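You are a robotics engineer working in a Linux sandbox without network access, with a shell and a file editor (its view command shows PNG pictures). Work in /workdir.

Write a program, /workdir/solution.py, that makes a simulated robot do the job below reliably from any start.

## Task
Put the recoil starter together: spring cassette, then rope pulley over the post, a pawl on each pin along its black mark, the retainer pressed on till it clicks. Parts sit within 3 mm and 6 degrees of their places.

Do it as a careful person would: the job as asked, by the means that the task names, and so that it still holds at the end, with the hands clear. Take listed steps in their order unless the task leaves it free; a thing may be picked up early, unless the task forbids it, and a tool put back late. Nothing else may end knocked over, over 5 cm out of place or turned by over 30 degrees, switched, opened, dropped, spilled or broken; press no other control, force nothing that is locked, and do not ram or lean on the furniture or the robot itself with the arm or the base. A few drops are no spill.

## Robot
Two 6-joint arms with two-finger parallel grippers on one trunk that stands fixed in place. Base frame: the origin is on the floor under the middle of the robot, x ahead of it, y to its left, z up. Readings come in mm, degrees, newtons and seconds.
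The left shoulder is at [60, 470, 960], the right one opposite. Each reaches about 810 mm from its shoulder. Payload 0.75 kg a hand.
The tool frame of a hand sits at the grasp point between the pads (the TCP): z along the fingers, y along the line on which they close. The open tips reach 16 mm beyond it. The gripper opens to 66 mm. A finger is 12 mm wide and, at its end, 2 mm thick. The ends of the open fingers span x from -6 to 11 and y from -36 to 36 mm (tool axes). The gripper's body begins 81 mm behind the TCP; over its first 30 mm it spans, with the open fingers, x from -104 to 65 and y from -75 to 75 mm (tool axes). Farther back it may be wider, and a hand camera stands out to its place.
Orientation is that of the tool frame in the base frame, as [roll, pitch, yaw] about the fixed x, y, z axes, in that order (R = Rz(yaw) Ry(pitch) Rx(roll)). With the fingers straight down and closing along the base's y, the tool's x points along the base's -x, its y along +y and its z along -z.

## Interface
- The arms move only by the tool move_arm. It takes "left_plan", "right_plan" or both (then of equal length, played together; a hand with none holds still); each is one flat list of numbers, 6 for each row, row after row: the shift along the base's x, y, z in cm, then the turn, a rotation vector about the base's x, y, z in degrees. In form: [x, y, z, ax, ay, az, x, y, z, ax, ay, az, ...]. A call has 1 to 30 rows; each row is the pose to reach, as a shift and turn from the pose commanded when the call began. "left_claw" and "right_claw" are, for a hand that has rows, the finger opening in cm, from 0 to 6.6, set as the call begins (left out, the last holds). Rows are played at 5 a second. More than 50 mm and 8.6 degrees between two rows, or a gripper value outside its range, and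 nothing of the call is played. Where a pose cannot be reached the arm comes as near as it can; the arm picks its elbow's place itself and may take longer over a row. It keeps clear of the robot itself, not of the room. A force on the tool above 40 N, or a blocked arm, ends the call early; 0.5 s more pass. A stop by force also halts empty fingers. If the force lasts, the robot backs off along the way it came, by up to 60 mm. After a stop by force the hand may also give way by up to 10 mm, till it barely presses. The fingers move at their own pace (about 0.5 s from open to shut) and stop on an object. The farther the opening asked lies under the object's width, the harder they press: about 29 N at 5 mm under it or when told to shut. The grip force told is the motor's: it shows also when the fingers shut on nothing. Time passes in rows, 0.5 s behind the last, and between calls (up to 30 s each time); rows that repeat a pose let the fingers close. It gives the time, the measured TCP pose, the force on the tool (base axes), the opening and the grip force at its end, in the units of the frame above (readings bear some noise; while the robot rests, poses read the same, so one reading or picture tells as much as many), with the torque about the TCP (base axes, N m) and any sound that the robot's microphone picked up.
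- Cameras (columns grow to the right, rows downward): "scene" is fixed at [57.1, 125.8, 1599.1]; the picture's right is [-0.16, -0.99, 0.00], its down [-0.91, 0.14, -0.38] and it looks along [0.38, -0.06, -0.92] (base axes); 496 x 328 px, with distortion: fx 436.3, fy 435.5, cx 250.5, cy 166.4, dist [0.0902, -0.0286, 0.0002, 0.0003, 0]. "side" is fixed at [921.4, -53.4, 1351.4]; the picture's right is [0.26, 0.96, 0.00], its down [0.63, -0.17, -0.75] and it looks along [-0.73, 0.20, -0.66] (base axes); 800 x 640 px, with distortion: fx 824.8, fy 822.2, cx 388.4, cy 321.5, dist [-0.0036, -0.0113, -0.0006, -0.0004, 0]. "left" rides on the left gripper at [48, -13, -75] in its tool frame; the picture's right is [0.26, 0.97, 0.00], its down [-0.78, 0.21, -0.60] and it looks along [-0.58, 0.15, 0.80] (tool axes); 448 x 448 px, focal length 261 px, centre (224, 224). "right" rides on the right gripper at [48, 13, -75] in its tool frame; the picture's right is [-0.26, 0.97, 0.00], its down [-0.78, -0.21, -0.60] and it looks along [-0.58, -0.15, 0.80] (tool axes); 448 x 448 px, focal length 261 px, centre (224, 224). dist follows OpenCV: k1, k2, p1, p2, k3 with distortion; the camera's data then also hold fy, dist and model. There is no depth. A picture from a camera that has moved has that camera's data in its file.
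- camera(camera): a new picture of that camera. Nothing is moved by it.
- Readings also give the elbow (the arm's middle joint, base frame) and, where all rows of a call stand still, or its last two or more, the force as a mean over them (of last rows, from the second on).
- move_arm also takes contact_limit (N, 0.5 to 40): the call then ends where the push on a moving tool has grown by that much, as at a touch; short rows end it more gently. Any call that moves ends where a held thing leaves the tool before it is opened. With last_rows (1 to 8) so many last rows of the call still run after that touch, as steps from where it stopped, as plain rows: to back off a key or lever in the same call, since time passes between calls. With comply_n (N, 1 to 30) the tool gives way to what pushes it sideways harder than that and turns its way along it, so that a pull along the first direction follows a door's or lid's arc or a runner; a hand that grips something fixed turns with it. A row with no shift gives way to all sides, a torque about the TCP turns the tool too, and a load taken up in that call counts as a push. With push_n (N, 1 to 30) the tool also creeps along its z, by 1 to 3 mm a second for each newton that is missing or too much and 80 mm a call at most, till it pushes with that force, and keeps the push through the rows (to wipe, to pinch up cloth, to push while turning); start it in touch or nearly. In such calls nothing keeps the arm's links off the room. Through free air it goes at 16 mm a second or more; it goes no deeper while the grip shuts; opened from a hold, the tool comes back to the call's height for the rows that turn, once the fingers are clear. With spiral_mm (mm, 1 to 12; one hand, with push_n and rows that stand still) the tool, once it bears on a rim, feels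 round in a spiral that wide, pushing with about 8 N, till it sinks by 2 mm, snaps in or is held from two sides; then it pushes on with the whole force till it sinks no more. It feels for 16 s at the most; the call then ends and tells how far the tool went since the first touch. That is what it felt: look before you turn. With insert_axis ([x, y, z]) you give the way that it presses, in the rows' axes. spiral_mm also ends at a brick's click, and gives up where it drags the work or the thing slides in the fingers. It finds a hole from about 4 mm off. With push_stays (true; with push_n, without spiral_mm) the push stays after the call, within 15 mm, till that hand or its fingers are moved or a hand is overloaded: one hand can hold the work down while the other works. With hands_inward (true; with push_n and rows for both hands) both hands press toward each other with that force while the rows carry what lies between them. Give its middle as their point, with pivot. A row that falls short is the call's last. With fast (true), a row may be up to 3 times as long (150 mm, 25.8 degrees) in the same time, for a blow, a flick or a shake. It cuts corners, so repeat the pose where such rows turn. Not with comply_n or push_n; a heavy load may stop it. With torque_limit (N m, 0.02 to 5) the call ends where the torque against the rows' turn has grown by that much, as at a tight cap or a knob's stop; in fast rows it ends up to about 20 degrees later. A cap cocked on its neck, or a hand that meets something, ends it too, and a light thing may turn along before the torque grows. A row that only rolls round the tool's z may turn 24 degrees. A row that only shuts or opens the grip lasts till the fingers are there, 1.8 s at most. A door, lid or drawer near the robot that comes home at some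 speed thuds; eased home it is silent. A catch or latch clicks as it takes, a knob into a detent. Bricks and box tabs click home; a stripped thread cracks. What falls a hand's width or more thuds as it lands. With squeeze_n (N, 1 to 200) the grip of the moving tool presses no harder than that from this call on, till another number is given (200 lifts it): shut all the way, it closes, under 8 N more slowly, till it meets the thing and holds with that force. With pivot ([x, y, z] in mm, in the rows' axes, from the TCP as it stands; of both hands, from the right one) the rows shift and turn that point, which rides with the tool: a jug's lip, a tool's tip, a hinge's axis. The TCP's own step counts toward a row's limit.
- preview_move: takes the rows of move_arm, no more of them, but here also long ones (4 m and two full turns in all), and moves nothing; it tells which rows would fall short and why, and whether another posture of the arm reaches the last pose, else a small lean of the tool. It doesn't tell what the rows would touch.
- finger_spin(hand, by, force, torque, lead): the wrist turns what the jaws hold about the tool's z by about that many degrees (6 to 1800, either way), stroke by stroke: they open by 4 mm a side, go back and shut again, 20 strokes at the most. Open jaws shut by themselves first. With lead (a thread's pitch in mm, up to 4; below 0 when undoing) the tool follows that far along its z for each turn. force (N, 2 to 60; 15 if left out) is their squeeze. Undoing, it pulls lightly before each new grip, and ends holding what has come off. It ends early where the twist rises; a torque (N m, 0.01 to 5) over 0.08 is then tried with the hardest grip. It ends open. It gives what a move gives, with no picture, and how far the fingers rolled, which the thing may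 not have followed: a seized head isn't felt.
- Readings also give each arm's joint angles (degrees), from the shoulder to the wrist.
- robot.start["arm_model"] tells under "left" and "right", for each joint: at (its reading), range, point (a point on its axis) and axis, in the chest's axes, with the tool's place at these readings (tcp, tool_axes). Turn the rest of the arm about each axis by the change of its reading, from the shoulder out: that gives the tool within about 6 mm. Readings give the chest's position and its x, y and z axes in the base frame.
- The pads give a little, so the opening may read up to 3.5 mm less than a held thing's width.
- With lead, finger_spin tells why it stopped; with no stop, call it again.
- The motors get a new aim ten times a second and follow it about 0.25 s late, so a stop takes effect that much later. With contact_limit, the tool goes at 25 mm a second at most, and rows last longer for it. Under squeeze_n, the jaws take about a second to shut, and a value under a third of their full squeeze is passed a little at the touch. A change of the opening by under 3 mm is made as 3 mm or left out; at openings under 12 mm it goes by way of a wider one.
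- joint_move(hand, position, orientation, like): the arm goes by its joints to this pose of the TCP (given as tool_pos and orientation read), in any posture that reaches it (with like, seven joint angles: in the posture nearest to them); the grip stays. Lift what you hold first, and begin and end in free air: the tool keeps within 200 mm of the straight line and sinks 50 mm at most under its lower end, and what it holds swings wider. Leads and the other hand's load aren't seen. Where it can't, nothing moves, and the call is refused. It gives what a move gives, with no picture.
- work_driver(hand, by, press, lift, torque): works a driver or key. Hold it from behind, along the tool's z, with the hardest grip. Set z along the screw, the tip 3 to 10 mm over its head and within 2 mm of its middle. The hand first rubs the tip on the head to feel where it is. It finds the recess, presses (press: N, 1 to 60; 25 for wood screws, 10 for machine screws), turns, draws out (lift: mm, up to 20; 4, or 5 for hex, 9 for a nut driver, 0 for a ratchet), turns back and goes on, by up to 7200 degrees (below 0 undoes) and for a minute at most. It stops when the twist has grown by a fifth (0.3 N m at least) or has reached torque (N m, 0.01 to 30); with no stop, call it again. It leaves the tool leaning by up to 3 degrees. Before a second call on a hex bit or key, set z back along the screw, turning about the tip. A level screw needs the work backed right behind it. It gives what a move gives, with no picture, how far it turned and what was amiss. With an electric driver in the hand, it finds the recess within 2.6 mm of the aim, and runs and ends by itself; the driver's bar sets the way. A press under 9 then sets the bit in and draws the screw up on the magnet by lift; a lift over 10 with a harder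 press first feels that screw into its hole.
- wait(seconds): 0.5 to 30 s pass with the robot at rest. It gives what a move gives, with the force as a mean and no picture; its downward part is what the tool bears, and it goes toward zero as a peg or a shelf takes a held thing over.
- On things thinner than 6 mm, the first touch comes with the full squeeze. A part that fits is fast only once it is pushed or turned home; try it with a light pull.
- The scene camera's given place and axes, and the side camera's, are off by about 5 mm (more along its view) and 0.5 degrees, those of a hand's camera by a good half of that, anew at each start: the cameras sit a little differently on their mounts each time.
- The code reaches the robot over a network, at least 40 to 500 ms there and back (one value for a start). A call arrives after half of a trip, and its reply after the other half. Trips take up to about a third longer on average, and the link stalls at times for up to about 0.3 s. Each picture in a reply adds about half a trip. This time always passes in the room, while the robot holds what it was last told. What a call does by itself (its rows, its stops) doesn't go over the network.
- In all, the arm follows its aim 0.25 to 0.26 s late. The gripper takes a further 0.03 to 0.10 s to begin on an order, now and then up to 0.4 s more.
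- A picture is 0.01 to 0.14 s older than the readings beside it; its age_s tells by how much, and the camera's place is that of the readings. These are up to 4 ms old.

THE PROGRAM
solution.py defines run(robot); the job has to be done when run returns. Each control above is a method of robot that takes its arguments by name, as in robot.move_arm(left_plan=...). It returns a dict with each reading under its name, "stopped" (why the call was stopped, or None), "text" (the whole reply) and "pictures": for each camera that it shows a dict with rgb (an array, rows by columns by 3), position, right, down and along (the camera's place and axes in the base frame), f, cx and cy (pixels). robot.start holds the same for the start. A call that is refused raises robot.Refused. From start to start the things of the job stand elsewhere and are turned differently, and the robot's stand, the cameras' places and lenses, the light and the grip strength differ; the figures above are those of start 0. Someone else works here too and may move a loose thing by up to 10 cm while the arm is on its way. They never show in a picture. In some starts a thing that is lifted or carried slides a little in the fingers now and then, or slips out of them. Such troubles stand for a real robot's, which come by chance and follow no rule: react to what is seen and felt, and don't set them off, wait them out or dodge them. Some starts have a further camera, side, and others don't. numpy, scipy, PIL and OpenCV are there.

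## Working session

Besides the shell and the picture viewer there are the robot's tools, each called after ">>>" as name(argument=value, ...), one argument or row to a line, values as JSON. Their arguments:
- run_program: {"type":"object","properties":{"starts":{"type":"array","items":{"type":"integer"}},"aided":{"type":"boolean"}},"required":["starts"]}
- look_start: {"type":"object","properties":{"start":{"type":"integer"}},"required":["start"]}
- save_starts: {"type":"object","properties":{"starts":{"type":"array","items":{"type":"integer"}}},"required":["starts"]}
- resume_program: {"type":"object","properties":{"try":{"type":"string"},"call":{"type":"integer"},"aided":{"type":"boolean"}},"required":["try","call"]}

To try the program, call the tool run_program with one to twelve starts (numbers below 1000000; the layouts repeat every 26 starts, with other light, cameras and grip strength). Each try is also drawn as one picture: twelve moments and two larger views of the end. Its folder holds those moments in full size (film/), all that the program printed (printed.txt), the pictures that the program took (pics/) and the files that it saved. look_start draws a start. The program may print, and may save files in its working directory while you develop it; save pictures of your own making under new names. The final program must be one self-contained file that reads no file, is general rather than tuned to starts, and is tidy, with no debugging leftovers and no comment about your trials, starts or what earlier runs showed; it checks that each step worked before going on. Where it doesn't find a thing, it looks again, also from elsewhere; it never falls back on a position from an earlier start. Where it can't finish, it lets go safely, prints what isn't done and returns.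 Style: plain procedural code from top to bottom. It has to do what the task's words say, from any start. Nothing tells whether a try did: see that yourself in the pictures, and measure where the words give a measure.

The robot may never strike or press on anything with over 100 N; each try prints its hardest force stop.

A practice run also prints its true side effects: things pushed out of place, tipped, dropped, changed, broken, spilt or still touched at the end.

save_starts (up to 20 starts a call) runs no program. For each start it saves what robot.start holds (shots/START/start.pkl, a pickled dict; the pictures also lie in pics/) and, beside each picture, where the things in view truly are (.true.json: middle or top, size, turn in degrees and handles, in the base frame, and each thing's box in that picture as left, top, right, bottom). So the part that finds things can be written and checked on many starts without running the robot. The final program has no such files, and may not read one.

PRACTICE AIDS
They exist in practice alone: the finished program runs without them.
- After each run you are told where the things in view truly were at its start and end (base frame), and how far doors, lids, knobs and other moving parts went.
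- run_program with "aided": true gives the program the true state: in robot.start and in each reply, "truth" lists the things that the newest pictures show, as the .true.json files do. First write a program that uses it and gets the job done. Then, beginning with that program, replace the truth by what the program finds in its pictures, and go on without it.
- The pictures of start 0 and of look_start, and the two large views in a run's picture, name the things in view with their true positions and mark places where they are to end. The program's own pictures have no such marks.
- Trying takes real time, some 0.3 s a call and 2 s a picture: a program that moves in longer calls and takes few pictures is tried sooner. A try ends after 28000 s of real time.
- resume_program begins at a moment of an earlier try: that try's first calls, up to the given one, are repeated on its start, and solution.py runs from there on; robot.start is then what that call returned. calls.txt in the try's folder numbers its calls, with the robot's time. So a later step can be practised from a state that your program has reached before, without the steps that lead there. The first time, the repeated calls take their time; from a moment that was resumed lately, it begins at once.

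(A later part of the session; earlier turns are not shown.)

```bash
cd /workdir; cat src/a_geo.py src/b_move.py src/e_plan.py
```

```text
"""Assemble a recoil starter: spring cassette, rope pulley, two pawls, retainer.

The fixed cameras tell roughly where things are. Each arm calibrates itself on the housing, and its
camera then measures the parts by fitting their edges. One by one they are carried to their seats,
lined up from pictures, let down and looked at. After a mishap, the part is sought and fetched anew.

Poses are 4x4 matrices in the base frame, lengths are in mm, angles in degrees.
A part's frame stands on its underside, on the axis of its hole.
"""
from itertools import product
from types import SimpleNamespace

import cv2
import numpy as np
from numpy.linalg import inv, norm
from scipy.optimize import least_squares
from scipy.spatial.transform import Rotation

# ------------------------------------------------------------------ the robot

SHOULDER = {"left": np.array([60.0, 470, 960]), "right": np.array([60.0, -470, 960])}
UPPER_ARM, FOREARM, HAND = (59.55, 0, 300), 300.0, 199.7
WRIST_REACH = 592.0
WORK_RANGE = np.array([(-165, -95, 30, -70, 14, -165), (165, 69, 165, 70, 116, 165)])
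FULL_RANGE = np.array([(-172, -100, 20, -85, 8, -173), (172, 69.5, 172, 85, 122, 173)])
MOST_SAG = np.array([1.2, 3, 3.5, 5, 4, 5])
FRICTION = np.array([0.30, 0.90, 0.35, 0, 0, 0])            # a moving joint trails by this
GIVE = np.array([0.08, 0.012, 0.014, 0.3, 0.09, 0.3])       # how soft the joints are
FINGERTIP = np.array([3.3, 0, 16.3])                        # between the tips, tool frame
WIDE_OPEN = 66.0


class Failure(Exception):
    """A step has not worked."""


def attempt(step, *arguments):
    """Whether a step has worked; if not, the reason is printed."""
    try:
        step(*arguments)
        return True
    except (Failure, ValueError, arguments[0].robot.Refused) as trouble:
        note(traceback.format_exc() * isinstance(trouble, ValueError))
        print(f"Trouble: {trouble}.")
        return False


# ------------------------------------------------------------------ geometry

def pose(xyz=(0, 0, 0), yaw=0.0, pitch=0.0):
    """A shift, then a turn about z, then a turn about the new y."""
    a, b = np.radians(yaw), np.radians(pitch)
    ca, sa, cb, sb = np.cos(a), np.sin(a), np.cos(b), np.sin(b)
    return np.array([[ca * cb, -sa, ca * sb, xyz[0]],
                     [sa * cb, ca, sa * sb, xyz[1]],
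                     [-sb, 0, cb, xyz[2]],
                     [0, 0, 0, 1]])


def rigid(rotation, position):
    result = np.eye(4)
    result[:3, :3], result[:3, 3] = rotation, position
    return result


def from_vector(vector):
    """The pose of six numbers: a shift and a rotation vector."""
    return rigid(Rotation.from_rotvec(vector[3:], degrees=True).as_matrix(), vector[:3])


def to_vector(frame):
    return np.r_[frame[:3, 3], Rotation.from_matrix(frame[:3, :3]).as_rotvec(degrees=True)]


def carry_points(frame, points):
    return np.asarray(points) @ frame[:3, :3].T + frame[:3, 3]


def raised(frame, height):
    return pose((0, 0, height)) @ frame


def wrap(angle):
    return (angle + 180) % 360 - 180


def bearing(vector):
    return np.degrees(np.arctan2(vector[1], vector[0]))


def heading(angle):
    return np.stack([np.cos(np.radians(angle)), np.sin(np.radians(angle))], -1)


def yaw_of(frame):
    return bearing(frame[:, 0])


def lean_of(frame):
    return np.degrees(np.arccos(np.clip(frame[2, 2], -1, 1)))


def level(frame, height=0.0):
    """The frame set upright, turned about the point of its axis at this height."""
    return pose(carry_points(frame, (0, 0, height)) - (0, 0, height), yaw_of(frame))


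def apart(first, second):
    """Distance of two frames, seen from above."""
    return norm(first[:2, 3] - second[:2, 3])


def forward(side, q):
    """Tool pose for waist, shoulder, elbow, forearm roll, wrist pitch and wrist roll."""
    return (pose(SHOULDER[side], q[0], q[1]) @ pose(UPPER_ARM, 0, q[2])
            @ pose((0, 0, FOREARM), q[3], q[4]) @ pose((0, 0, HAND), q[5]))


def backward(side, tool):
    """Joint angles for a tool pose; beyond reach the elbow comes out straight."""
    wrist = tool[:3, 3] - HAND * tool[:3, 2] - SHOULDER[side]
    upper, crank = norm(UPPER_ARM), np.arctan2(UPPER_ARM[0], UPPER_ARM[2])
    cosine = (wrist @ wrist - upper ** 2 - FOREARM ** 2) / (2 * upper * FOREARM)
    bend = np.arccos(np.clip(cosine, -1, 1))
    lift = (np.arctan2(norm(wrist[:2]), wrist[2]) - crank
            - np.arctan2(FOREARM * np.sin(bend), upper + FOREARM * np.cos(bend)))
    waist, shoulder, elbow = bearing(wrist), np.degrees(lift), np.degrees(bend + crank)
    rest = pose(yaw=waist, pitch=shoulder + elbow)[:3, :3].T @ tool[:3, :3]
    return np.array([waist, shoulder, elbow, bearing(rest[:, 2]), lean_of(rest),
                     bearing((-rest[2, 0], rest[2, 1]))])


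# ------------------------------------------------------------------ moving an arm

def new_arm(robot, side):
    """An arm's state. offsets: true minus read joint angles; sag: commanded minus read;
    base: the shift that makes its measurements agree with the other arm's."""
    arm = SimpleNamespace(robot=robot, side=side, offsets=np.zeros(6), base=np.eye(4), sag=np.zeros(6), rests=1,
                          calibrated=False, parked=False, grasp=None, clicked=False)
    take_reading(arm, robot.start)
    arm.command = forward(side, arm.joints)
    arm.mount = arm.given_mount = inv(arm.command) @ prepare(robot.start["pictures"][side]).camera
    return arm


def take_reading(arm, reply):
    turn = Rotation.from_euler("xyz", reply[arm.side + "_orientation"], degrees=True)
    arm.joints = backward(arm.side, rigid(turn.as_matrix(), reply[arm.side + "_tool_pos"]))
    arm.opening = reply[arm.side + "_gripper_width"]
    sounds = reply.get("text", "").partition("heard")[2]
    arm.clicked |= "snap" in sounds or "click" in sounds
    arm.reply = reply


def steady_joints(arm):
    """The joint readings without the wrist's tremor round its command."""
    return np.r_[arm.joints[:3], (backward(arm.side, arm.command) - arm.sag)[3:]]


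def tool_at(arm, q):
    """Where the tool truly is when the joints read so."""
    return arm.base @ forward(arm.side, q + arm.offsets)


def tool_of(arm):
    return tool_at(arm, arm.joints)


def joints_for(arm, tool):
    """What the joints read when the tool truly has this pose."""
    return backward(arm.side, inv(arm.base) @ tool) - arm.offsets


def send(arm, commands, **options):
    """Play commanded poses, in calls of at most 30 rows."""
    for first in range(0, len(commands), 30):
        rows, batch = [], commands[first:first + 30]
        for command in batch:
            turn = Rotation.from_matrix(command[:3, :3] @ arm.command[:3, :3].T)
            rows += [*(command[:3, 3] - arm.command[:3, 3]) / 10, *turn.as_rotvec(degrees=True)]
        reply = arm.robot.move_arm(**{arm.side + "_plan": [float(v) for v in rows]}, **options)
        take_reading(arm, reply)
        arm.command = batch[-1]
        if reply["stopped"] or "out of reach" in reply["text"]:
            hold_still(arm)
            raise Failure(f"the {arm.side} arm was stopped: {reply['stopped'] or 'out of reach'}")


def hold_still(arm):
    """A stop leaves the commanded pose unknown: command the arm anew to stay where it is."""
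    arm.command = forward(arm.side, np.clip(arm.joints + arm.sag, *FULL_RANGE))
    turn = Rotation.from_matrix(arm.command[:3, :3]).as_euler("xyz", degrees=True)
    take_reading(arm, arm.robot.joint_move(hand=arm.side, position=arm.command[:3, 3].tolist(),
                                           orientation=turn.tolist(), like=arm.reply[arm.side + "_joint angles"]))


def follow(arm, path, free=True):
    """Run through joint angles, leading each joint by its friction and its sag.
    In free air, the sag is learnt anew from where the joints come to rest."""
    start = last = arm.joints
    way, commands = np.zeros(6), [arm.command]
    for q in path:
        moving = np.abs(q - last) > 0.04
        way, last = np.where(moving, np.sign(q - last), way), np.where(moving, q, last)
        command = forward(arm.side, np.clip(q + arm.sag + way * FRICTION, *FULL_RANGE))
        change = to_vector(inv(commands[-1]) @ command)
        rows = int(max(norm(change[:3]) / 45, norm(change[3:]) / 8)) + 1
        commands += [commands[-1] @ from_vector(change * (k + 1) / rows) for k in range(rows)]
    send(arm, commands[1:])
    note.moves.append((arm.side, start, path, way, backward(arm.side, arm.command), arm.joints, free))
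    if free:
        if norm((tool_of(arm) - tool_at(arm, path[-1]))[:3, 3]) > 35:
            hold_still(arm)
            raise Failure(f"the {arm.side} arm has fallen short")
        arm.rests = 1 if np.abs(last - start).max() > 4 else min(arm.rests + 1, 4)
        trust = np.r_[(way[:3] != 0) * max(0.7, 1 / arm.rests), [1 / arm.rests] * 3]
        arm.sag += trust * (backward(arm.side, arm.command) - arm.joints - way * FRICTION - arm.sag)
        arm.sag = arm.sag.clip(-MOST_SAG, MOST_SAG)


def line(side, start, goal, step=30.0):
    """Tool poses from start to goal. The wrist goes straight and the hand turns the way
    that its roll joint allows; the steps are short at both ends."""
    ends = []
    for tool in (start, goal):
        wrist = tool[:3, 3] - HAND * tool[:3, 2]
        angles = Rotation.from_matrix(tool[:3, :3] * [-1, 1, -1]).as_euler("ZYX", degrees=True)
        waist = bearing(wrist - SHOULDER[side])
        ends.append(np.r_[wrist[:2], tool[2, 3], waist + wrap(angles[0] - waist), angles[1:]])
    change = ends[1] - ends[0]
    count = int(1.5 * max(norm(change[:3]), 5 * norm(change[3:])) / step) + 2
    shares = (1 - np.cos(np.pi * np.arange(1, count + 1) / count)) / 2
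    states = ends[0] + np.outer(shares, change)
    turns = Rotation.from_euler("ZYX", states[:, 3:], degrees=True).as_matrix() * [-1, 1, -1]
    return [rigid(turn, (*(state[:2] + HAND * turn[:2, 2]), state[2]))
            for state, turn in zip(states, turns)]


def move(arm, *goals, step=30.0, free=True):
    """Go through true tool poses in straight lines."""
    stops = [tool_of(arm), *goals]
    tools = [tool for a, b in zip(stops, stops[1:]) for tool in line(arm.side, a, b, step)]
    follow(arm, [joints_for(arm, tool) for tool in tools], free)


def set_opening(arm, opening, **options):
    send(arm, [arm.command] * 3, **{arm.side + "_claw": float(opening) / 10}, **options)


def miss(arm, q, goal, point):
    """By how much a point of the tool and the tool's turn miss the goal at these joints."""
    tool = tool_at(arm, q)
    turn = Rotation.from_matrix(goal[:3, :3] @ tool[:3, :3].T).as_rotvec(degrees=True)
    return np.r_[carry_points(goal, point) - carry_points(tool, point), turn]


def effects(arm, q, point):
    """What a degree of each joint does to a point of the tool and to the tool's turn."""
    return -np.array([miss(arm, q + unit, tool_at(arm, q), point) for unit in np.eye(6)]).T


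def step_toward(arm, goal, point, across, upright):
    """Joint angles that take a point of the tool to its goal nearby. The three big joints move in
    jerks, so only those are used that are worth moving, given the errors allowed across and upright."""
    q, scale, options = steady_joints(arm), np.array([across, across, upright, 1.2, 1.2, 1.5]), []
    error, effect = miss(arm, q, goal, point) / scale, effects(arm, q, point) / scale[:, None]
    for big in product((False, True), repeat=3):
        used, change = np.array([*big, True, True, True]), np.zeros(6)
        change[used] = np.linalg.lstsq(effect[:, used], error, rcond=None)[0]
        options.append((norm(error - effect @ change) ** 2 + norm(0.1 * effect[:, :3] * big) ** 2, change))
    return q + min(options, key=lambda option: option[0])[1]


def bears_down(arm):
    """Whether the hand presses down harder than the joints' friction can feign."""
    return arm.reply[arm.side + "_force"][2] > 20


def settle(arm, goal, point=FINGERTIP, across=1.0, upright=2.0):
    """Bring a point of the tool to its goal, within the given errors."""
    for _ in range(8):
        error = miss(arm, steady_joints(arm), goal, point)
        if arm.rests > 2 and norm(error[:2]) < across and abs(error[2]) < upright and norm(error[3:]) < 2.2:
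            return
        if bears_down(arm):
            break
        follow(arm, [step_toward(arm, goal, point, across, upright)])
    note('  UNSETTLED', miss(arm, arm.joints, goal, point))
    if norm(miss(arm, arm.joints, goal, point)[:3]) > 6:
        raise Failure(f"the {arm.side} hand does not get to its goal")


def lower(arm, goal, point, beyond, entry=0.0):
    """Let a point of the tool straight down until it is so far beyond its goal, or is held up.
    The shoulder sinks in jerks, so the other joints are set for the height of entry, where
    the aim has to be exact. Gives the height at which the point is left over the goal."""
    height = wanted = -miss(arm, arm.joints, goal, point)[2]
    while height > 0.6 - beyond and wanted > height - 7 and not bears_down(arm):
        wanted -= np.clip(height + beyond, 1, 3)
        exact = max(entry, height - 5) if height > entry - 1.5 else max(0, height - 1.5)
        q = step_toward(arm, raised(goal, exact), point, 0.5, 1.0)
        q[1] += (wanted + miss(arm, q, goal, point)[2]) / effects(arm, q, point)[2, 1]
        follow(arm, [q], free=False)
        height = -miss(arm, arm.joints, goal, point)[2]
        note('    z', wanted, -miss(arm, arm.joints, goal, point)[:3], arm.reply[arm.side + '_force'], arm.opening)
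    return height


def relax(arm):
    """Stop pressing, and stay."""
    tremor = np.clip(arm.joints - steady_joints(arm), -0.3, 0.3)
    send(arm, [forward(arm.side, arm.joints - tremor + arm.sag)] * 2)


# ------------------------------------------------------------------ keeping clear

BEAM_FRONT, BEAM_TOP, TRUNK_FRONT = 192.0, 836.0, 40.0      # the robot's own crossbeam and trunk


def box_points(*spans):
    axes = [np.linspace(low, high, int((high - low) / 18) + 2) for low, high in spans]
    points = np.array(list(product(*axes)))
    return points[((points == points.min(0)) | (points == points.max(0))).sum(1) > 1]


HAND_POINTS = np.vstack([
    box_points((-32, 27), (-78, 78), (-115, -72)), box_points((-105, -55), (-25, 25), (-140, -86)),
    box_points((36, 64), (-24, 24), (-100, -72)),
    [(*point, z) for point in ring(45, 12)[0] for z in range(-120, -240, -25)]])
FINGER_EDGES = FINGER[[0, 1, 2, 0]] + np.linspace(0, 1, 9)[:, None, None] ** 2 * (FINGER[3:] - FINGER[[0, 1, 2, 0]])
FINGER_POINTS = np.vstack([box_points((-30, 27), (0, 30), (-70, -50)), *FINGER_EDGES,
                           *(FINGER_EDGES[:5, ::2] + FINGER_EDGES[:5, 1::2]) / 2])


def cylinders(things):
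    """What the things take up, as rows of x, y, radius, top and bore."""
    return np.array([(*carry_points(thing.pose, (x, y, 0))[:2], radius, thing.pose[2, 3] + top, *(bore or [-np.inf]))
                     for thing in things if thing.pose is not None
                     for x, y, radius, _, top, *bore in BODY[thing.kind]]).reshape(-1, 5)


def others(world, thing):
    return [other for other in world.things if other is not thing]


def hand_points(opening, load=None):
    """Points on the hand, in the tool frame; load is a held thing's kind and pose there."""
    finger = FINGER_POINTS + (0, opening / 2, 0)
    points = [HAND_POINTS, finger, finger * (1, -1, 1)]
    if load:
        for x, y, radius, bottom, _ in BODY[load[0]]:
            points.append(carry_points(load[1], np.c_[ring(radius, 12)[0] + (x, y), [bottom] * 12]))
    return np.vstack(points)


def clearance(world, tool, points, solids):
    """The least gap between the hand and the solids, the clutter, the bench and the robot's body.
    The clutter is known only roughly, so it is given less room when the job gets stuck."""
    points = carry_points(tool, points)
    gap = min(np.maximum(points[:, 0] - BEAM_FRONT, np.abs(points[:, 2] - BEAM_TOP + 30) - 30).min(),
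              points[:, 0].min() - TRUNK_FRONT, points[:len(HAND_POINTS), 2].min() - BENCH_HEIGHT)
    solids = np.vstack([solids, world.clutter - (0, 0, 3 * world.failures, 0, 0)])
    solids = solids[norm(solids[:, :2] - tool[:2, 3], axis=1) < solids[:, 2] + 220]
    if len(solids):
        outward = np.hypot(points[:, :1] - solids[:, 0], points[:, 1:2] - solids[:, 1])
        beside = np.maximum(outward - solids[:, 2], solids[:, 4] - outward)
        gap = min(gap, np.maximum(beside, points[:, 2:] - solids[:, 3]).min())
    return gap


def footprint(thing):
    """A ring of points round a thing's middle under which there must be bench, with room to spare."""
    return thing.pose[:2, 3] + ring(RADIUS[thing.kind] - 15, 12)[0]


def known_bench(world):
    """The outline of where the bench is known to be: between the things that stand or stood on it."""
    corners = [footprint(thing) for thing in world.things if thing.pose is not None] + world.stands
    return cv2.convexHull(np.vstack([*corners, world.clutter[:3, :2]]).astype(np.float32))


def depth_in(outline, spot):
    return cv2.pointPolygonTest(outline, (float(spot[0]), float(spot[1])), True)


def strain(arm, tool):
    """How awkward a pose is for the arm; infinite where it cannot be taken."""
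    q = joints_for(arm, tool)
    if (q != q.clip(*WORK_RANGE)).any():
        return np.inf
    tilt = 180 - lean_of(tool)
    return (tilt / 20) ** 2 + (q[5] / 120) ** 2 + (q[3] / 40) ** 2 + (
        max(0, 42 - q[2]) / 15 + max(0, q[1] - 62) / 3 + max(0, q[1] - 68) * 8 + max(0, 22 - q[4]) / 4)


def cost(world, arm, tool, points, solids):
    """Strain, plus a price for coming near anything."""
    price = strain(arm, tool)
    if price < np.inf:
        gap = clearance(world, tool, points, solids)
        price += 4 * max(0, 1 - gap / 25) ** 2 if gap > 3 else np.inf
    return price


def within_reach(arm, tool):
    """The pose, drawn toward the shoulder if it lies too far out, and with the wrist bent no more than it can."""
    wrist = tool[:3, 3] - HAND * tool[:3, 2] - carry_points(arm.base, SHOULDER[arm.side])
    room = np.sqrt(max(WRIST_REACH ** 2 - wrist[2] ** 2, 0))
    q = joints_for(arm, pose((*wrist[:2] * min(0, room / norm(wrist[:2]) - 1), 0)) @ tool)
    q[4] = min(q[4], WORK_RANGE[1, 4])
    return tool_at(arm, q)


def travel(world, arm, goal):
    """Go to a pose by a way that keeps the hand and its load clear of everything, and if it can,
    the load over the bench. Only near its ends may that way come as close to things as these do."""
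    start, bench = tool_of(arm), arm.grasp and known_bench(world)
    points = hand_points(arm.opening, arm.grasp and (arm.grasp.thing.kind, arm.grasp.pose))
    solids = cylinders(others(world, arm.grasp and arm.grasp.thing))
    ends = [(end[:3, 3], clearance(world, end, points, solids) - 2) for end in (start, goal)]

    def footing(tool):
        return depth_in(bench, (tool @ arm.grasp.pose)[:, 3]) if arm.grasp else np.inf

    def spare(tool):
        margin = min(22, *(gap + 0.2 * norm(tool[:3, 3] - end) for end, gap in ends))
        inward = footing(tool) - min(0, footing(start), footing(goal))
        return min((clearance(world, tool, points, solids) - margin) * 22 / max(margin, 8), (inward + 12) / 12)

    best = -np.inf, None
    for count in range(320):
        height = max(start[2, 3], goal[2, 3]) + (15 * count if count < 8 else world.chance.uniform(0, 200))
        stops = [raised(tool, height - tool[2, 3]) for tool in (start, goal)]
        if count >= 8:
            shift = pose((*world.chance.normal(0, 70, 2), 0))
            stops = [stops[0], *[shift @ stop for stop in stops if world.chance.random() < 0.7], stops[1]]
        stops = [within_reach(arm, stop) for stop in stops]
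        stops = [stop for stop in stops if min(norm(stop - start), norm(stop - goal)) > 1] + [goal]
        tools = [tool for a, b in zip([start] + stops, stops) for tool in line(arm.side, a, b)]
        path = np.array([joints_for(arm, tool) for tool in tools])
        if np.abs(path - path.clip(*FULL_RANGE)).max() < 2:
            best = max(best, (min(map(spare, tools)), stops), key=lambda way: way[0])
        if best[0] >= -count / 22:
            break
    else:
        raise Failure(f"no free way for the {arm.side} arm")
    note('    way', count, best[0], len(best[1]))
    arm.parked = False
    move(arm, *best[1])


def park(world, arm):
    if not arm.parked:
        out = np.sign(SHOULDER[arm.side][1])
        travel(world, arm, pose((380, out * 580, 1080), 0, 180))
        arm.parked = True
```

```bash
cd /workdir; cat src/f_look.py
```

```text
# ------------------------------------------------------------------ keeping track of things

ON_BENCH, ASKEW = doubts(10, 10, 1.0, 0.7, 0.7, 10), doubts(10, 10, 10, 12, 12, 12)
ALL_YAWS = {"housing": range(-6, 9, 3), "pulley": range(-90, 90, 9), "pawl": range(-180, 180, 12)}
NEAR_YAWS = {"housing": range(-6, 9, 3), "pulley": range(-12, 13, 6), "pawl": range(-18, 19, 6)}
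CLUTTER = {"bottle": [(42, 194)], "funnel": [(50, 25), (34, 55), (14, 102)], "carton": [(60, 72)]}

# the share of a thing's edges that a picture has to confirm: where it is expected, and anywhere else
SEEN, CLEAR = 0.55, {"housing": 0.66, "cassette": 0.72, "pulley": 0.75, "pawl": 0.8, "retainer": 0.68}


def new_world(robot):
    """Each thing has a pose, if known. A seated part also has its base and its place on that."""
    things = [SimpleNamespace(kind=kind, pose=None, base=None, place=None, measured=False, home=None)
              for kind in ("housing", "cassette", "pulley", "pawl", "pawl", "retainer")]
    return SimpleNamespace(robot=robot, arms=[new_arm(robot, side) for side in SHOULDER], things=things,
                           cameras=[name for name in ("scene", "side") if name in robot.start["pictures"]],
                           housing=things[0], pulley=things[2], clutter=np.zeros((0, 5)), misses=[], stands=[],
                           failures=0, chance=np.random.default_rng(0))


def loose(world, kind):
    held = [arm.grasp.thing for arm in world.arms if arm.grasp]
    return [thing for thing in world.things
            if thing.kind == kind and thing.base is None and all(thing is not other for other in held)]


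def seated(world, kind=None):
    return [thing for thing in world.things if thing.base is not None and kind in (None, thing.kind)]


def seats(world, kind):
    """Where a part may go: its base, and its place on that."""
    if kind != "pawl":
        return [(world.housing, pose((0, 0, SEAT[kind]), yaw)) for yaw in range(0, 360, 15)]
    taken = [pawl.place for pawl in seated(world, "pawl")]
    return [(world.pulley, pin) for pin in PINS if all(apart(pin, place) > 10 for place in taken)]


def pin_of(pawl):
    return min(PINS, key=lambda pin: apart(pin, pawl.place))


def off_mark(pawl):
    return yaw_of(inv(pin_of(pawl)) @ pawl.place)


def lies_flat(frame):
    return lean_of(frame) < 5 and abs(frame[2, 3] - BENCH_HEIGHT) < 6.5


def place_housing(world, frame):
    """Note the housing's pose, and with it those of the parts on it."""
    world.housing.pose, world.housing.measured = frame, True
    for thing in seated(world):
        thing.pose = thing.base.pose @ thing.place


def distance(arm, spot):
    return norm(spot[:2] - SHOULDER[arm.side][:2])


def handiest_arm(world, spot):
    return min(world.arms, key=lambda arm: distance(arm, spot) - 90 * arm.calibrated)


def use(world, arm):
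    """Get the other arm out of the way, and this one calibrated."""
    if not arm.calibrated:
        calibrate(world, arm)
    for other in world.arms:
        if other is not arm:
            park(world, other)


def sweep(world):
    """Pictures of the hands' cameras from high over the bench."""
    pictures = []
    for arm in world.arms:
        out = np.sign(SHOULDER[arm.side][1])
        for x, y, yaw in ((300, 330, -40), (330, 150, -30), (440, 150, -30), (440, 150, -110)):
            travel(world, arm, pose((x, out * y, 960), out * yaw, 190))
            pictures.append(hand_picture(arm))
        park(world, arm)
    return pictures


def survey(world, thorough=False):
    """Find the housing, the clutter and the loose parts from afar, with the arms out of the way."""
    for arm in world.arms:
        park(world, arm)
    fixed = [prepare(world.robot.camera(camera=name)["pictures"][name]) for name in world.cameras]
    pictures = fixed + (sweep(world) if thorough else [])
    housing = world.housing
    sightings = [(picture, spot) for picture in pictures
                 for _, spot in peaks(likeness(picture, "housing"), 100, 0.95, 1)]
    if not sightings:
        if thorough:
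            raise Failure("the housing is not to be seen")
        return survey(world, True)
    picture, spot = sightings[0]
    if not (housing.measured and norm(spot - housing.pose[:2, 3]) < 28):
        place_housing(world, pose((*spot, BENCH_HEIGHT), handle_yaw(picture, spot)))
        housing.measured = False
    for picture, spot in sightings:
        if norm(housing.pose[:2, 3] - spot) < 45:
            picture.camera = pose((*housing.pose[:2, 3] - spot, 0)) @ picture.camera

    free = within(housing.pose[:2, 3], 430) & ~within(housing.pose[:2, 3], 72)
    votes = [clutter_likeness(behind(picture, ("housing", housing.pose))) for picture in fixed]
    world.clutter, apart_from = np.zeros((0, 5)), ~within(housing.pose[:2, 3], 95)
    for name, shape in CLUTTER.items():
        for _, spot in peaks(sum(vote[name] for vote in votes) * apart_from, 100, 0.15, 2 if name == "carton" else 1):
            solids = [(*spot, radius, BENCH_HEIGHT + top, -np.inf) for radius, top in shape]
            world.clutter = np.vstack([world.clutter, solids])
            apart_from &= ~within(spot, 100)
            free &= ~within(spot, 45)
            note(' clutter', name, spot, _)

    for kind in ("pulley", "retainer", "cassette", "pawl"):
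        scores = np.max([likeness(picture, kind) * (0.75 if k else 1) for k, picture in enumerate(pictures)], 0)
        for missed, spot in world.misses:
            scores[within(spot, 22)] *= 0.6 if missed == kind else 1
        for thing in loose(world, kind):
            found = peaks(scores * free, 25, 0.1, 1)
            note(' survey', kind, found)
            thing.pose, thing.measured = pose((*found[0][1], BENCH_HEIGHT)) if found else None, False
            if found:
                free &= ~within(found[0][1], RADIUS[kind] + 5)


def viewpoint(world, arm, spot, turn=0, back=55, height=85):
    """An easy pose from which the arm's camera sees a spot. turn is counted from the
    direction in which the arm reaches out to the spot."""
    yaw = bearing(spot - SHOULDER[arm.side][:2]) + turn
    points, solids, options = hand_points(WIDE_OPEN), cylinders(world.things), []
    for aside, tilt, farther in product(range(-150, 180, 30), range(-30, 40, 10), (0, 40, 80, 130, 190)):
        place = spot - (back + farther) * heading(yaw + aside)
        tool = pose((*place, BENCH_HEIGHT + height + 0.45 * farther), yaw + aside, 180 - tilt)
        _, down, depth = carry_points(inv(tool @ arm.mount), (*spot, BENCH_HEIGHT))
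        price = strain(arm, tool) / 3 + (aside / 45) ** 2 + farther / 40 + 12 * (down / depth - 0.1) ** 2
        if price < np.inf and -0.5 < down / depth < 0.6:
            options.append((price, tool))
    for _, tool in sorted(options, key=lambda option: option[0]):
        if clearance(world, tool, points, solids) > 14:
            return tool
    raise Failure(f"the {arm.side} camera cannot get a view of {np.round(spot)}")


def look_at(world, arm, spot, *view):
    travel(world, arm, viewpoint(world, arm, spot, *view))
    if arm.opening < WIDE_OPEN - 1:
        set_opening(arm, WIDE_OPEN)
    return hand_picture(arm)


def sight_housing(world, picture, doubt, rises=(0,), least=SEEN):
    """The housing's pose in a picture, or None. It is sought where it was, then farther off."""
    known = world.housing.pose

    def near(guess, span):
        parts = [(thing.kind, guess @ inv(known) @ thing.pose) for thing in seated(world)]
        return wide_fit(behind(picture, *parts), "housing", guess, span, doubt, NEAR_YAWS["housing"])

    best = near(known, 14)
    if best[1] < 0.7:
        for _, spot in peaks(likeness(picture, "housing") * within(known[:2, 3], 170), 60, 0.3, 2):
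            for rise in rises:
                rough = near(pose((*spot, known[2, 3] + rise), yaw_of(known)), 14)
                best = best_fit([best, rough, near(pose(rough[0][:3, 3], yaw_of(known)), 5)])
    if apart(best[0], known) > 2:
        best = near(best[0], 1.2)
    note('  housing q', best[1], to_vector(inv(known) @ best[0]) if best[1] else '')
    return best[0] if best[1] > least else None


def solve_arm(arm, mount, views):
    """Fit the arm's joint offsets, its camera's mount and the housing's pose to its views,
    each of them joint angles and the housing's pose in the camera. Gives that pose and the misfit."""
    spread = np.array([0.2, 0.4, 0.4, 3, 3, 3, 0.5, 0.5, 0.7, 0.3, 0.3, 0.3])
    first = level(forward(arm.side, views[0][0]) @ mount @ views[0][1])

    def errors(x):
        camera, housing, result = mount @ from_vector(x[6:12]), first @ pose(x[12:15], x[15]), []
        for q, seen in views:
            error = to_vector(inv(housing) @ forward(arm.side, q + x[:6]) @ camera @ seen)
            error[5] = between_vents(error[5])
            result += [*error / (0.3, 0.3, 0.4, 0.15, 0.15, 0.15) * 190 / norm(seen[:3, 3])]
        return np.r_[result, x[:12] / spread]

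    solution = least_squares(errors, np.zeros(16))
    arm.offsets, arm.mount = solution.x[:6], mount @ from_vector(solution.x[6:12])
    return first @ pose(solution.x[12:15], solution.x[15]), np.abs(solution.fun[:-12]).max()


def between_vents(angle):
    """The housing looks the same every 15 degrees."""
    return (angle + 7.5) % 15 - 7.5


def calibrate(world, arm):
    """Learn how the hand truly stands, from views of the housing from several sides."""
    for other in world.arms:
        if other is not arm:
            park(world, other)
    pictures, views = [], []
    known = world.housing.pose if world.housing.measured else None
    for view in [(0, 85, 130), (65, 60, 100), (-65, 60, 100), (0, 45, 90)] * 3:
        picture = look_at(world, arm, world.housing.pose[:2, 3], *view)
        keep('cal', arm, picture)
        pictures.append(picture)
        seen = sight_housing(world, picture, doubts(20, 20, 20, 4, 4, 10), (0, -9, 9), CLEAR["housing"])
        if seen is None:
            survey(world)
            continue
        mount, quality = find_mount(arm, pictures[-4:])
        mount = mount if quality > 0.6 else arm.given_mount
        views.append((arm.joints, inv(picture.camera) @ seen))
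        housing, misfit = solve_arm(arm, mount, views)
        if misfit > 4:
            views = views[-1:]
            housing, misfit = solve_arm(arm, mount, views)
        if abs(housing[2, 3] - BENCH_HEIGHT) > 20:
            views, arm.offsets, arm.base = [], np.zeros(6), np.eye(4)
            continue
        agreed = pose((*housing[:2, 3], BENCH_HEIGHT), yaw_of(housing))
        if known is not None and apart(known, housing) < 35:
            agreed = pose(known[:3, 3], yaw_of(housing) + between_vents(yaw_of(known) - yaw_of(housing)))
        arm.base = agreed @ inv(housing)
        place_housing(world, agreed @ pose(yaw=15 * round(wrap(yaw_of(world.housing.pose) - yaw_of(agreed)) / 15)))
        note('view', len(views), arm.offsets, housing[:3, 3], yaw_of(housing), 'misfit', misfit, 'base', agreed[:3, 3] - housing[:3, 3], yaw_of(arm.base))
        if len(views) >= 4 and quality > 0.6:
            arm.calibrated = True
            return
    raise Failure(f"the {arm.side} camera has not seen the housing well enough")


def find_housing(world):
    """Find the housing from afar, measure it from near by, and survey the bench from it."""
    survey(world)
    arm = handiest_arm(world, world.housing.pose[:2, 3])
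    if arm.calibrated:
        picture = look_at(world, arm, world.housing.pose[:2, 3], 0, 85, 130)
        seen = sight_housing(world, picture, doubts(20, 20, 2, 1, 1, 10))
        if seen is None:
            raise Failure("the housing is not where it was")
        place_housing(world, level(seen))
    else:
        calibrate(world, arm)
    survey(world)


def at_height(picture, frame, height):
    """An upright frame, slid along the line of sight to its known height."""
    sight = frame[:3, 3] - picture.camera[:3, 3]
    return pose(sight * (height - frame[2, 3]) / sight[2]) @ frame


def sight_pawl(picture, guess, span, yaws):
    """The pose of a pawl that sits on its pin, or None. Its head alone does not show how it is turned,
    so a turn has to be borne out by clearly more edges."""
    def merit(found, quality):
        turn = yaw_of(inv(guess) @ found)
        return quality * len(edges_in_view(picture, "pawl", found)[0]) * max(0.8, 1 - (turn / 25) ** 2)

    fits = [fit(picture, "pawl", candidate, doubts(2, 2, 1, 0.7, 0.7, 8))
            for candidate in search(picture, "pawl", guess, span, yaws) + search(picture, "pawl", guess, span)[:1]]
    found, quality = max(fits, key=lambda seen: merit(*seen))
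    note('  pawl on pin', quality, to_vector(inv(guess) @ found))
    return at_height(picture, level(found, 9), guess[2, 3]) if quality > SEEN + 0.1 else None


def turned_to(frame, sightings):
    """The pulley's frame, turned so that its pins lie under the pawls that were seen."""
    turns = [wrap(bearing((inv(frame) @ found)[:, 3]) - bearing(pin_of(pawl)[:, 3])) for pawl, found in sightings]
    note('  by pawl', np.array(turns))
    return frame @ pose(yaw=np.mean(turns or [0]))


def sight_assembly(world, picture):
    """Measure the housing and what is on it; the pulley turns freely, and so do the pawls.
    Gives the pawls that were seen."""
    housing = sight_housing(world, picture, doubts(8, 8, 1, 0.5, 0.5, 5))
    if housing is None:
        world.housing.measured = False
        raise Failure("the housing is not where it was")
    place_housing(world, level(housing, 46))
    pulley, pawls = world.pulley, seated(world, "pawl")
    if pulley.base is None:
        return []
    picture, sightings = behind(picture, ("post", world.housing.pose)), []
    for pawl in pawls:
        found = sight_pawl(picture, pawl.pose, 4.8, range(-30, 31, 6))
        if found is not None:
            sightings.append((pawl, found))
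            pawl.pose = found
    guess = turned_to(pulley.pose, sightings)
    view, doubt = behind(picture, *[("pawl", pawl.pose) for pawl in pawls]), doubts(1, 1, 0.7, 0.5, 0.5, 8)
    found, quality = wide_fit(view, "pulley", guess, 1.2, doubt, (0,) if pawls else range(-24, 25, 3))
    if not sightings and quality < 0.8:
        spun = wide_fit(view, "pulley", guess, 1.2, doubt, range(-90, 90, 3))
        note('  pulley spun', spun[1], to_vector(inv(guess) @ spun[0]))
        found, quality = spun if spun[1] > quality + 0.1 else (found, quality)
    note('  pulley q', quality, to_vector(inv(guess) @ found))
    found = at_height(picture, level(found, 23), guess[2, 3]) if quality > SEEN else guess
    if len(sightings) == 2:
        found = turned_to(found, sightings)
    note('  pulley off', to_vector(inv(world.housing.pose) @ found)[:2], [np.round((inv(pin_of(pawl)) @ inv(found) @ frame)[:2, 3], 2) for pawl, frame in sightings])
    pulley.place = inv(world.housing.pose) @ found
    for pawl, frame in sightings:
        pawl.place = inv(found) @ frame
    place_housing(world, world.housing.pose)
    return [pawl for pawl, _ in sightings]


def sight_seated(world, picture, thing, base, place):
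    """Whether a picture shows a part at this seat; if so, it counts as seated from now on."""
    target = pose((base.pose @ place)[:3, 3], yaw_of(thing.pose))
    if thing.kind == "pawl":
        picture = behind(picture, ("post", world.housing.pose))
    found, quality = wide_fit(picture, thing.kind, target, 4, doubts(3, 3, 2, 1.5, 1.5, 8),
                              ALL_YAWS.get(thing.kind, (0,)))
    error = to_vector(inv(target) @ found)
    note('  CHECK', thing.kind, quality, error)
    if quality < CLEAR[thing.kind] - 0.1 or norm(error[:3]) > 2.7 or norm(error[3:5]) > 4:
        return False
    thing.pose = at_height(picture, level(found), target[2, 3])
    thing.base, thing.place = base, inv(base.pose) @ thing.pose
    return True


def share_shown(picture, kind, frame):
    """How much of a thing the picture shows; 1 if it is nearly all."""
    eye = (inv(frame) @ picture.camera)[:3, 3]
    return min(1, len(edges_in_view(picture, kind, frame)[0]) / len(visible_edges(kind, eye)) / 0.8)


def sight_askew(picture, kind, spot, rise):
    """Fit a part that does not lie flat on the bench: a pawl that stands on its flank, or anything
    that lies on or against something, along the line of sight to a spot so far over the bench."""
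    middle = {"cassette": 8, "pulley": 22, "pawl": 5, "retainer": 5}[kind]
    point, fits = np.r_[spot, BENCH_HEIGHT + rise + middle], []
    sight = picture.camera[:3, 3] - point
    for yaw, face in product(range(0, 360, 12), FACES if kind == "pawl" and not rise else ()):
        frame = pose((*spot, BENCH_HEIGHT), yaw) @ ON_FLANK @ face
        if frame[:3, 2] @ sight > 0.17 * norm(sight):
            found, quality = fit(picture, kind, frame, ON_BENCH @ np.kron(np.eye(2), frame[:3, :3]), (10, 6, 4, 2, 1.5))
            fits.append((found, quality + 0.1))
    cones = [(0, 360), (22, 60)] + [(48, 36)] * (kind != "pulley") + [(85, 30)] * (kind == "pawl")
    for (lean, step), height in product(cones, (-6, 8) if rise else (0, 16, 32)):
        for way in range(0, 360, step):
            frame = pose(point + sight * height / sight[2], way, lean) @ pose((0, 0, -middle), -way)
            if frame[:3, 2] @ sight > 0.3 * norm(sight):
                found, quality = wide_fit(picture, kind, frame, 10, ASKEW, ALL_YAWS.get(kind, (0,)))
                sunk = BENCH_HEIGHT - 2 - carry_points(found, EDGES[kind][:, :3])[:, 2].min()
                fits.append((found, quality - 0.03 * max(0, sunk)))
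    return best_fit([(found, quality * share_shown(picture, kind, found)) for found, quality in fits])


def sight_loose(world, picture, kind, near):
    """The part of a kind, not yet noted as seated, that a picture shows nearest to a spot, or None.
    It may have fallen onto its seat, or anywhere on the assembly."""
    def nearest(frame):
        return min(loose(world, kind), key=lambda thing: 100 if thing.pose is None else apart(thing.pose, frame))

    by_housing = norm(near - world.housing.pose[:2, 3]) < 75
    if by_housing and attempt(sight_assembly, world, picture):
        thing = nearest(world.housing.pose)
        if kind != "retainer" and thing.pose is not None and any(
                sight_seated(world, picture, thing, *seat) for seat in seats(world, kind)[:2]):
            return thing
    picture = behind(picture, *[(kind, thing.pose) for thing in seated(world, kind)])
    scores = likeness(picture, kind) * within(near, 140)
    for thing in world.things[1:]:
        if thing.measured and thing.base is None and thing.kind != kind:
            scores[within(thing.pose[:2, 3], RADIUS[thing.kind] / 2)] = 0
    leads = [(0, *peak) for peak in sorted(peaks(scores, 22, 0.4, 3), key=lambda peak: norm(peak[1] - near))]
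    for rise in (46, 24) if by_housing else ():
        scores = likeness(picture, kind, rise) * within(world.housing.pose[:2, 3], 60)
        leads += [(rise, *peak) for peak in peaks(scores, 22, 0.5, 1)]
    for rise, score, spot in leads + [(0, 0, near)]:
        found, quality = wide_fit(picture, kind, pose((*spot, BENCH_HEIGHT)), 12, ON_BENCH, ALL_YAWS.get(kind, (0,)))
        note('  sight', kind, spot, rise, score, quality, found[:3, 3], yaw_of(found))
        if quality < CLEAR[kind] and score > 0.5:
            found, quality = sight_askew(picture, kind, spot, rise)
            note('  ASKEW', quality, found[:3, 3], 'lean', lean_of(found), 'r', apart(found, world.housing.pose))
        if quality >= CLEAR[kind]:
            thing = nearest(found)
            thing.pose, thing.measured = level(found) if lies_flat(found) else found, True
            return thing
    return None


def find(world, kind):
    """A part of this kind, with its pose measured from near by. If it is not where it
    was thought to be, the bench is surveyed anew and the assembly is searched too."""
    for count in range(5):
        known = sorted((thing for thing in loose(world, kind) if thing.pose is not None),
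                       key=lambda thing: (thing.home is None, apart(thing.pose, world.housing.pose)))
        known = known[world.failures // 2 % len(known):][:1] if known else []
        if known and known[0].measured:
            return known[0]
        for spot in [thing.pose[:2, 3] for thing in known + [world.housing] * (count % 2)]:
            arm = handiest_arm(world, spot)
            use(world, arm)
            for turn in np.roll((0, 60, -60), world.failures // 2):
                picture = look_at(world, arm, spot, turn)
                keep('see_' + kind, arm, picture)
                thing = sight_loose(world, picture, kind, spot)
                if thing:
                    return thing
            world.misses.append((kind, spot))
        survey(world, thorough=count % 2 == 1)
    raise Failure(f"the {kind} is not to be found")
```

```bash
cd /workdir; cat dry.py; echo ------; cat dry3.py; echo -----; cat q.sh; echo ----; cat r.sh; echo ----; cat src/z_dev.py; cat ed.py
```

```text
import sys,pickle,json,glob,time,re,numpy as np
import solution as s
from solution import *
from builtins import print
np.set_printoptions(precision=0,suppress=True,linewidth=200)
def truth(n):
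    seen={}
    for f in glob.glob(f'shots/{n}/pics/*.true.json'):
        for t in json.load(open(f))['things']: seen[(t['name'],tuple(t['centre']))]=t
    return list(seen.values())
class R:
    class Refused(Exception): pass
def dry(n,shift=None,when=None,verbose=False):
    robot=R(); robot.start=pickle.load(open(f'shots/{n}/start.pkl','rb'))
    world=s._new_world(robot); T=truth(n); pawls=[t for t in world.things if t.kind=='pawl']; clut=[]
    for t in T:
        c=np.array(t['centre'][:2]); y=t.get('yaw',0); nm=t['name']
        if nm=='starter housing': world.housing.pose=pose((*(c-15.5*heading(y+90)),702),y)
        if nm=='spring cassette': world.things[1].pose=pose((*c,702))
        if nm=='rope pulley': world.pulley.pose=pose((*c,702),y+90-12+0)
        if nm=='retainer': world.things[5].pose=pose((*c,702))
        if nm=='starter pawl': pawls.pop().pose=pose((*(c-7.7*heading(y+90)),702),y+90)
        for k,key in (('fuel bottle','bottle'),('funnel','funnel'),('hose clips carton','carton')):
            if nm==k: clut+=[(*c,r,702+top,-np.inf) for r,top in CLUTTER[key]]
    world.clutter=np.array(clut).reshape(-1,5)
    rows=[0]; out_=[0]
    box=[pose((*t['centre'][:2],702),t['yaw']) for t in T if t['name']=='hose clips carton']; worst=[99]
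    def follow(arm,path,free=True):
        for q in path:
            if arm.grasp: out_[0]=min(out_[0],depth_in(known_bench(world),(tool_at(arm,q)@arm.grasp.pose)[:,3]))
            for b in box:
                P=carry_points(inv(b)@tool_at(arm,q),hand_points(arm.opening,arm.grasp and (arm.grasp.thing.kind,arm.grasp.pose)))
                worst[0]=min(worst[0],(np.abs(P)-(60,50,70)).max(1).min())
        arm.joints=np.clip(path[-1],*FULL_RANGE); arm.command=forward(arm.side,arm.joints); rows[0]+=len(path)+3
    def set_opening(arm,o,**k): arm.opening=o if o else W[0]
    W=[0]; take0=TAKE
    def take(world,arm,thing,grip): W[0]=grip.width; take0(world,arm,thing,grip)
    def calibrate(world,arm):
        for o in world.arms:
            if o is not arm: park(world,o)
        for v in [(0, 85, 130), (65, 60, 100), (-65, 60, 100), (0, 45, 90)]: s.look_at(world,arm,world.housing.pose[:2,3],*v)
        arm.calibrated=True; world.housing.measured=True
    def sight_loose(world,p,kind,near):
        t=min(loose(world,kind),key=lambda t:norm(t.pose[:2,3]-near)); t.measured=True; return t
    def survey(world,thorough=False):
        for a in world.arms: park(world,a)
    def lower(arm,goal,*a,**k): follow(arm,[joints_for(arm,goal)]); return 0
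    def check_seat(world,arm,thing,base,place): thing.base,thing.place=base,inv(base.pose)@thing.pose
    s.__dict__.update(follow=follow,set_opening=set_opening,take=take,calibrate=calibrate,sight_loose=sight_loose,survey=survey,lower=lower,check_seat=check_seat,
        relax=lambda a:0,hand_picture=lambda a:None,behind=lambda *a:None,keep=lambda *a:0,wide_fit=lambda p,k,g,*a:(g,1),sight_held=lambda *a:0,
        sight_assembly=lambda w,p:seated(w,'pawl'),press_home=lambda a:0,settle=lambda arm,goal,*a,**k:follow(arm,[joints_for(arm,goal)]),sight_housing=lambda w,p,d:w.housing.pose)
    s.NOTES.clear(); t0=time.process_time(); out='ok'
    try:
        for k in range(5):
            if when==k: place_housing(world,pose((*shift,0))@world.housing.pose)
            if k==4:
                for pawl in seated(world,'pawl'):
                    keepp=pawl.place; pawl.place=pawl.place@pose(yaw=7)
                    try: s.plan_pinch(world,pawl)
                    except Failure as e: s.note('PLAN nopinch')
                    pawl.place=keepp
            s._install(world,to_do(world)[0])
        for a in world.arms: park(world,a)
    except Failure as e: out='FAIL '+str(e)
    print(n,out,'housing',world.housing.pose[:2,3],'rows',rows[0],'cpu',round(time.process_time()-t0),'carton',round(worst[0]),'out',round(out_[0]),'ways',[l.split()[1] for l in s.NOTES if l.startswith('    way') and int(l.split()[1])>7])
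    for l in s.NOTES:
        if verbose and l.startswith(('PLAN','PINCH')): print('    ',re.sub(r'(\d)\.\d+',r'\1',re.sub(' +',' ',l)))
    sys.stdout.flush()
TAKE=s.take
if __name__=='__main__':
    for n in eval(sys.argv[1]): dry(n,verbose=True)
------
import dry2
from dry2 import *
def moved(n,seed):
    rng=np.random.default_rng(seed); T=truth(n%26)
    b=[t for t in T if t['name']=='fuel bottle'][0]; B=pose((*b['centre'][:2],0),b['yaw'])
    T=[t for t in T if t['name'] not in('funnel','hose clips carton')]
    T+=[dict(name='funnel',centre=list(carry_points(B,(140,20,0))),yaw=0),dict(name='hose clips carton',centre=list(carry_points(B,(305,-35,0))),yaw=b['yaw']+14)]
    RAD={**PARTS,'fuel bottle':42,'funnel':48,'hose clips carton':58}
    parts=[t for t in T if t['name'] in PARTS]
    t=parts[rng.integers(len(parts))]; c0=np.array(t['centre'][:2])
    order=['starter housing','spring cassette','rope pulley','starter pawl','retainer']
    for _ in range(5000):
        c=c0+rng.uniform(50,100)*heading(rng.uniform(0,360)); p=carry_points(inv(B),(*c,0))[:2]
        far=min(norm(c-SHOULDER[k][:2]) for k in SHOULDER); r=PARTS[t['name']]
        if far<727 and p[0]<400-r and p[1]>-400+r and c[0]>205 and all(norm(c-o['centre'][:2])>r+RAD[o['name']]+4 for o in T if o is not t and o['name'] in RAD): break
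    else: c=c0
    t['centre']=[*c,0]; t['yaw']+=rng.uniform(-25,25)
    moved.info=f"{t['name'].split()[-1]} {c} far {far:.0f} bench {p}"
    return T
dry2.shuffled=moved
if __name__=='__main__':
    for n in eval(sys.argv[1]):
        moved(n,n); print('CASE',n,moved.info,end=' | '); dry(n,verbose=len(sys.argv)>2)
-----
#!/bin/bash
for r in "$@"; do echo "== $r"; grep -E '^(PLAN|DROP|RESCUE|  ASKEW|PRINT|INSTALL|PINCH|  (ROLL|MARKS|LOWERED|CHECK|UNSETTLED|width)|   HEARD|real|view 4)' runs/$r/notes.txt | tr -s ' ' | cut -c1-170; done
----
#!/bin/bash
grep -vE '^    (z|way) |^  (housing q|pulley|by pawl|pawl on|lined|held|loose|push|\[.*(aim|pinch|held|open|after))|^ (clutter|survey)|^(mount|view)' runs/$1*/notes.txt | tr -s ' ' | cut -c1-170 | sed -n "${2:-1},${3:-60}p"
----


import pickle, time, traceback, os
np.set_printoptions(precision=2, suppress=True, linewidth=200)
LOG, NOTES, T0 = [], [], time.time()
def note(*a):
    NOTES.append(' '.join(str(np.round(x, 2) if isinstance(x, (float, np.floating, np.ndarray)) else x) for x in a))
note.moves = []
def keep(name, arm, picture):
    LOG.append((name, arm.side, SimpleNamespace(**{k: v for k, v in vars(picture).items() if k != 'channels'}), tool_of(arm), arm.opening, arm.grasp and arm.grasp.prior, snap(WORLD[0])))
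    note(f'  [{len(LOG) - 1} {name} t={arm.reply["time"]}]')
def snap(world):
    robot = world.robot
    world.robot = None
    for arm in world.arms: arm.robot = None; arm.reply = {k: v for k, v in arm.reply.items() if k != 'pictures'}
    data = pickle.dumps(world)
    world.robot = robot
    for arm in world.arms: arm.robot = robot
    return data
class Counted:
    def __init__(self, robot): self._r, self.n = robot, 0
    def __getattr__(self, name):
        value = getattr(self._r, name)
        if name in ('start', 'Refused'): return value
        def call(**k):
            self.n += 1
            reply = value(**k)
            heard = [l for l in reply['text'].split('\n') if l.startswith(('heard', 'stopped'))]
            if heard: note('   HEARD', self.n, reply.get('time'), heard)
            return reply
        return call
_run, _print, _new_world, _install, WORLD = run, print, new_world, install, []
def print(*a):
    note('PRINT', *a); _print(str(a[0])[:110])
def new_world(robot):
    if robot.start['time'] > 1:
        path = open('/workdir/resume.txt').read().strip()
        world = pickle.load(open('/workdir/runs/' + path, 'rb')); world.robot = robot
        robot.n = int(path.split('_')[-1][:-4])
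        for arm in world.arms: arm.robot = robot
        if world.clutter.shape[1] == 4: world.clutter = np.c_[world.clutter, [-np.inf] * len(world.clutter)]
    else:
        world = _new_world(robot)
    WORLD.append(world)
    return world
def install(world, kind):
    open(f'w_{kind}_{world.robot.n}.pkl', 'wb').write(snap(world))
    note('INSTALL', kind, 'call', world.robot.n)
    if kind == 'pawl' and DROPS.get('edge') and world.failures == 0: on_edge(world, DROPS['edge'].pop(0))
    if kind == 'pawl' and DROPS.get('grips'): return try_grips(world)
    _install(world, kind)
def try_grips(world):
    while DROPS['grips']:
        risk, tilt = DROPS['grips'].pop(0)
        thing = find(world, 'pawl')
        arm = handiest_arm(world, thing.pose[:2, 3]); use(world, arm); thing = find(world, 'pawl')
        world.failures = 0
        grip = min([g for g in grips('pawl', False) if abs(g.risk - risk) < 0.05], key=lambda g: min(pick_price(world, arm, thing, g), 999) + abs(g.tilt - tilt))
        note('TRY', grip.risk, grip.tilt, yaw_of(grip.pose), pick_price(world, arm, thing, grip))
        take(world, arm, thing, grip)
        note('RESULT', to_vector(grip.shut @ arm.grasp.pose))
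        solids = cylinders(others(world, thing))
        nxt = DROPS['grips'][0] if DROPS['grips'] else (risk, tilt)
        nexts = [g for g in grips('pawl', False) if abs(g.risk - nxt[0]) < 0.05 and g.tilt == nxt[1]]
        spots = sorted(free_spots(world, thing), key=lambda s: abs(distance(arm, s) - (470 + 4 * max(nxt[1], 0))))[:8]
        frame = min([pose((*s, BENCH_HEIGHT), y) for s in spots for y in range(0, 360, 15)], key=lambda f: cost(world, arm, f @ inv(arm.grasp.pose), HAND_POINTS, solids) + min(cost(world, arm, f @ g.pose, HAND_POINTS, solids) for g in nexts) + 2 * world.chance.random())
        put_down(world, arm, frame)
    world.failures = 99; raise Failure('experiment over')
def on_edge(world, yaw):
    thing = find(world, 'pawl')
    arm = handiest_arm(world, thing.pose[:2, 3]); use(world, arm); thing = find(world, 'pawl')
    grip = min([g for g in grips('pawl', False) if g.width > 20 and g.tilt == -35], key=lambda g: pick_price(world, arm, thing, g))
    take(world, arm, thing, grip)
    def at(spot, y):
        tool = pose((0, 0, 0), y, 180 - 45)
        return pose(np.r_[spot, BENCH_HEIGHT + 6] - carry_points(tool @ arm.grasp.pose, (7.7, 0, 4.5))) @ tool
    solids = cylinders(others(world, thing))
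    tool = min([at(s, y) for s in free_spots(world, thing) for y in range(0, 360, 20)], key=lambda t: cost(world, arm, t, HAND_POINTS, solids) + yaw * world.chance.random())
    held = tool @ arm.grasp.pose; spot = held[:2, 3]
    note('DROP edge', spot, lean_of(held))
    put_down(world, arm, tool @ arm.grasp.pose)
    thing.pose = pose((*spot, BENCH_HEIGHT))
    open(f'w_edge_{world.robot.n}.pkl', 'wb').write(snap(world))
DROPS = eval(open('/workdir/drops.txt').read() or '{}')
_insert = insert
def insert(world, arm, base, place):
    thing = arm.grasp.thing
    if not DROPS.get(thing.kind): return _insert(world, arm, base, place)
    r, way, height, side = DROPS[thing.kind].pop(0)
    tool = base.pose @ place @ inv(arm.grasp.pose)
    if r is None: spot = min(free_spots(world, thing), key=lambda s: abs(distance(arm, s) - 450) + 0.2 * norm(s - thing.home[:2, 3]))
    else: spot = world.housing.pose[:2, 3] + r * heading(way + yaw_of(base.pose @ place))
    tools = [pose(yaw=yaw) @ tool @ from_vector((0, 0, 0, side, 0, 0)) for yaw in ((0,) if r is not None else range(0, 360, 15))]
    tools = [pose(np.r_[spot, BENCH_HEIGHT + height] - (t @ arm.grasp.pose)[:3, 3]) @ t for t in tools]
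    tool = min(tools, key=lambda t: cost(world, arm, t, HAND_POINTS, cylinders(others(world, thing))))
    travel(world, arm, tool)
    note('DROP', thing.kind, r, way, height, side, 'call', world.robot.n)
    set_opening(arm, min(66, arm.opening + 16))
    arm.robot.wait(seconds=1.0)
    keep('drop_' + thing.kind, arm, hand_picture(arm))
    world.failures = 0
    raise Failure('dropped for practice')
def run(robot):
    try:
        _run(Counted(robot))
    except Exception:
        note(traceback.format_exc()); raise
    finally:
        note('real', time.time() - T0, 'cpu', time.process_time())
        pickle.dump(LOG, open('log.pkl', 'wb')); pickle.dump(note.moves, open('moves.pkl', 'wb')); open('notes.txt', 'w').write('\n'.join(NOTES) + '\n')
def sub(f,a,b):
    f='src/'+f; s=open(f).read(); assert s.count(a)==1,(f,a,s.count(a)); open(f,'w').write(s.replace(a,b))
def func(f,name,new):
    import re
    f='src/'+f; s=open(f).read()
    m=re.search(r'^def '+name+r'\(.*?(?=^\S|\Z)',s[:],re.S|re.M)
    a=m.start(); rest=s[a+4:]
    n=re.search(r'\n\n\n|\n*\Z',rest)
    b=a+4+n.start()
    s=s[:a]+new.strip('\n')+s[b:] if new.strip() else s[:a]+s[b+3:]
    open(f,'w').write(s)
```

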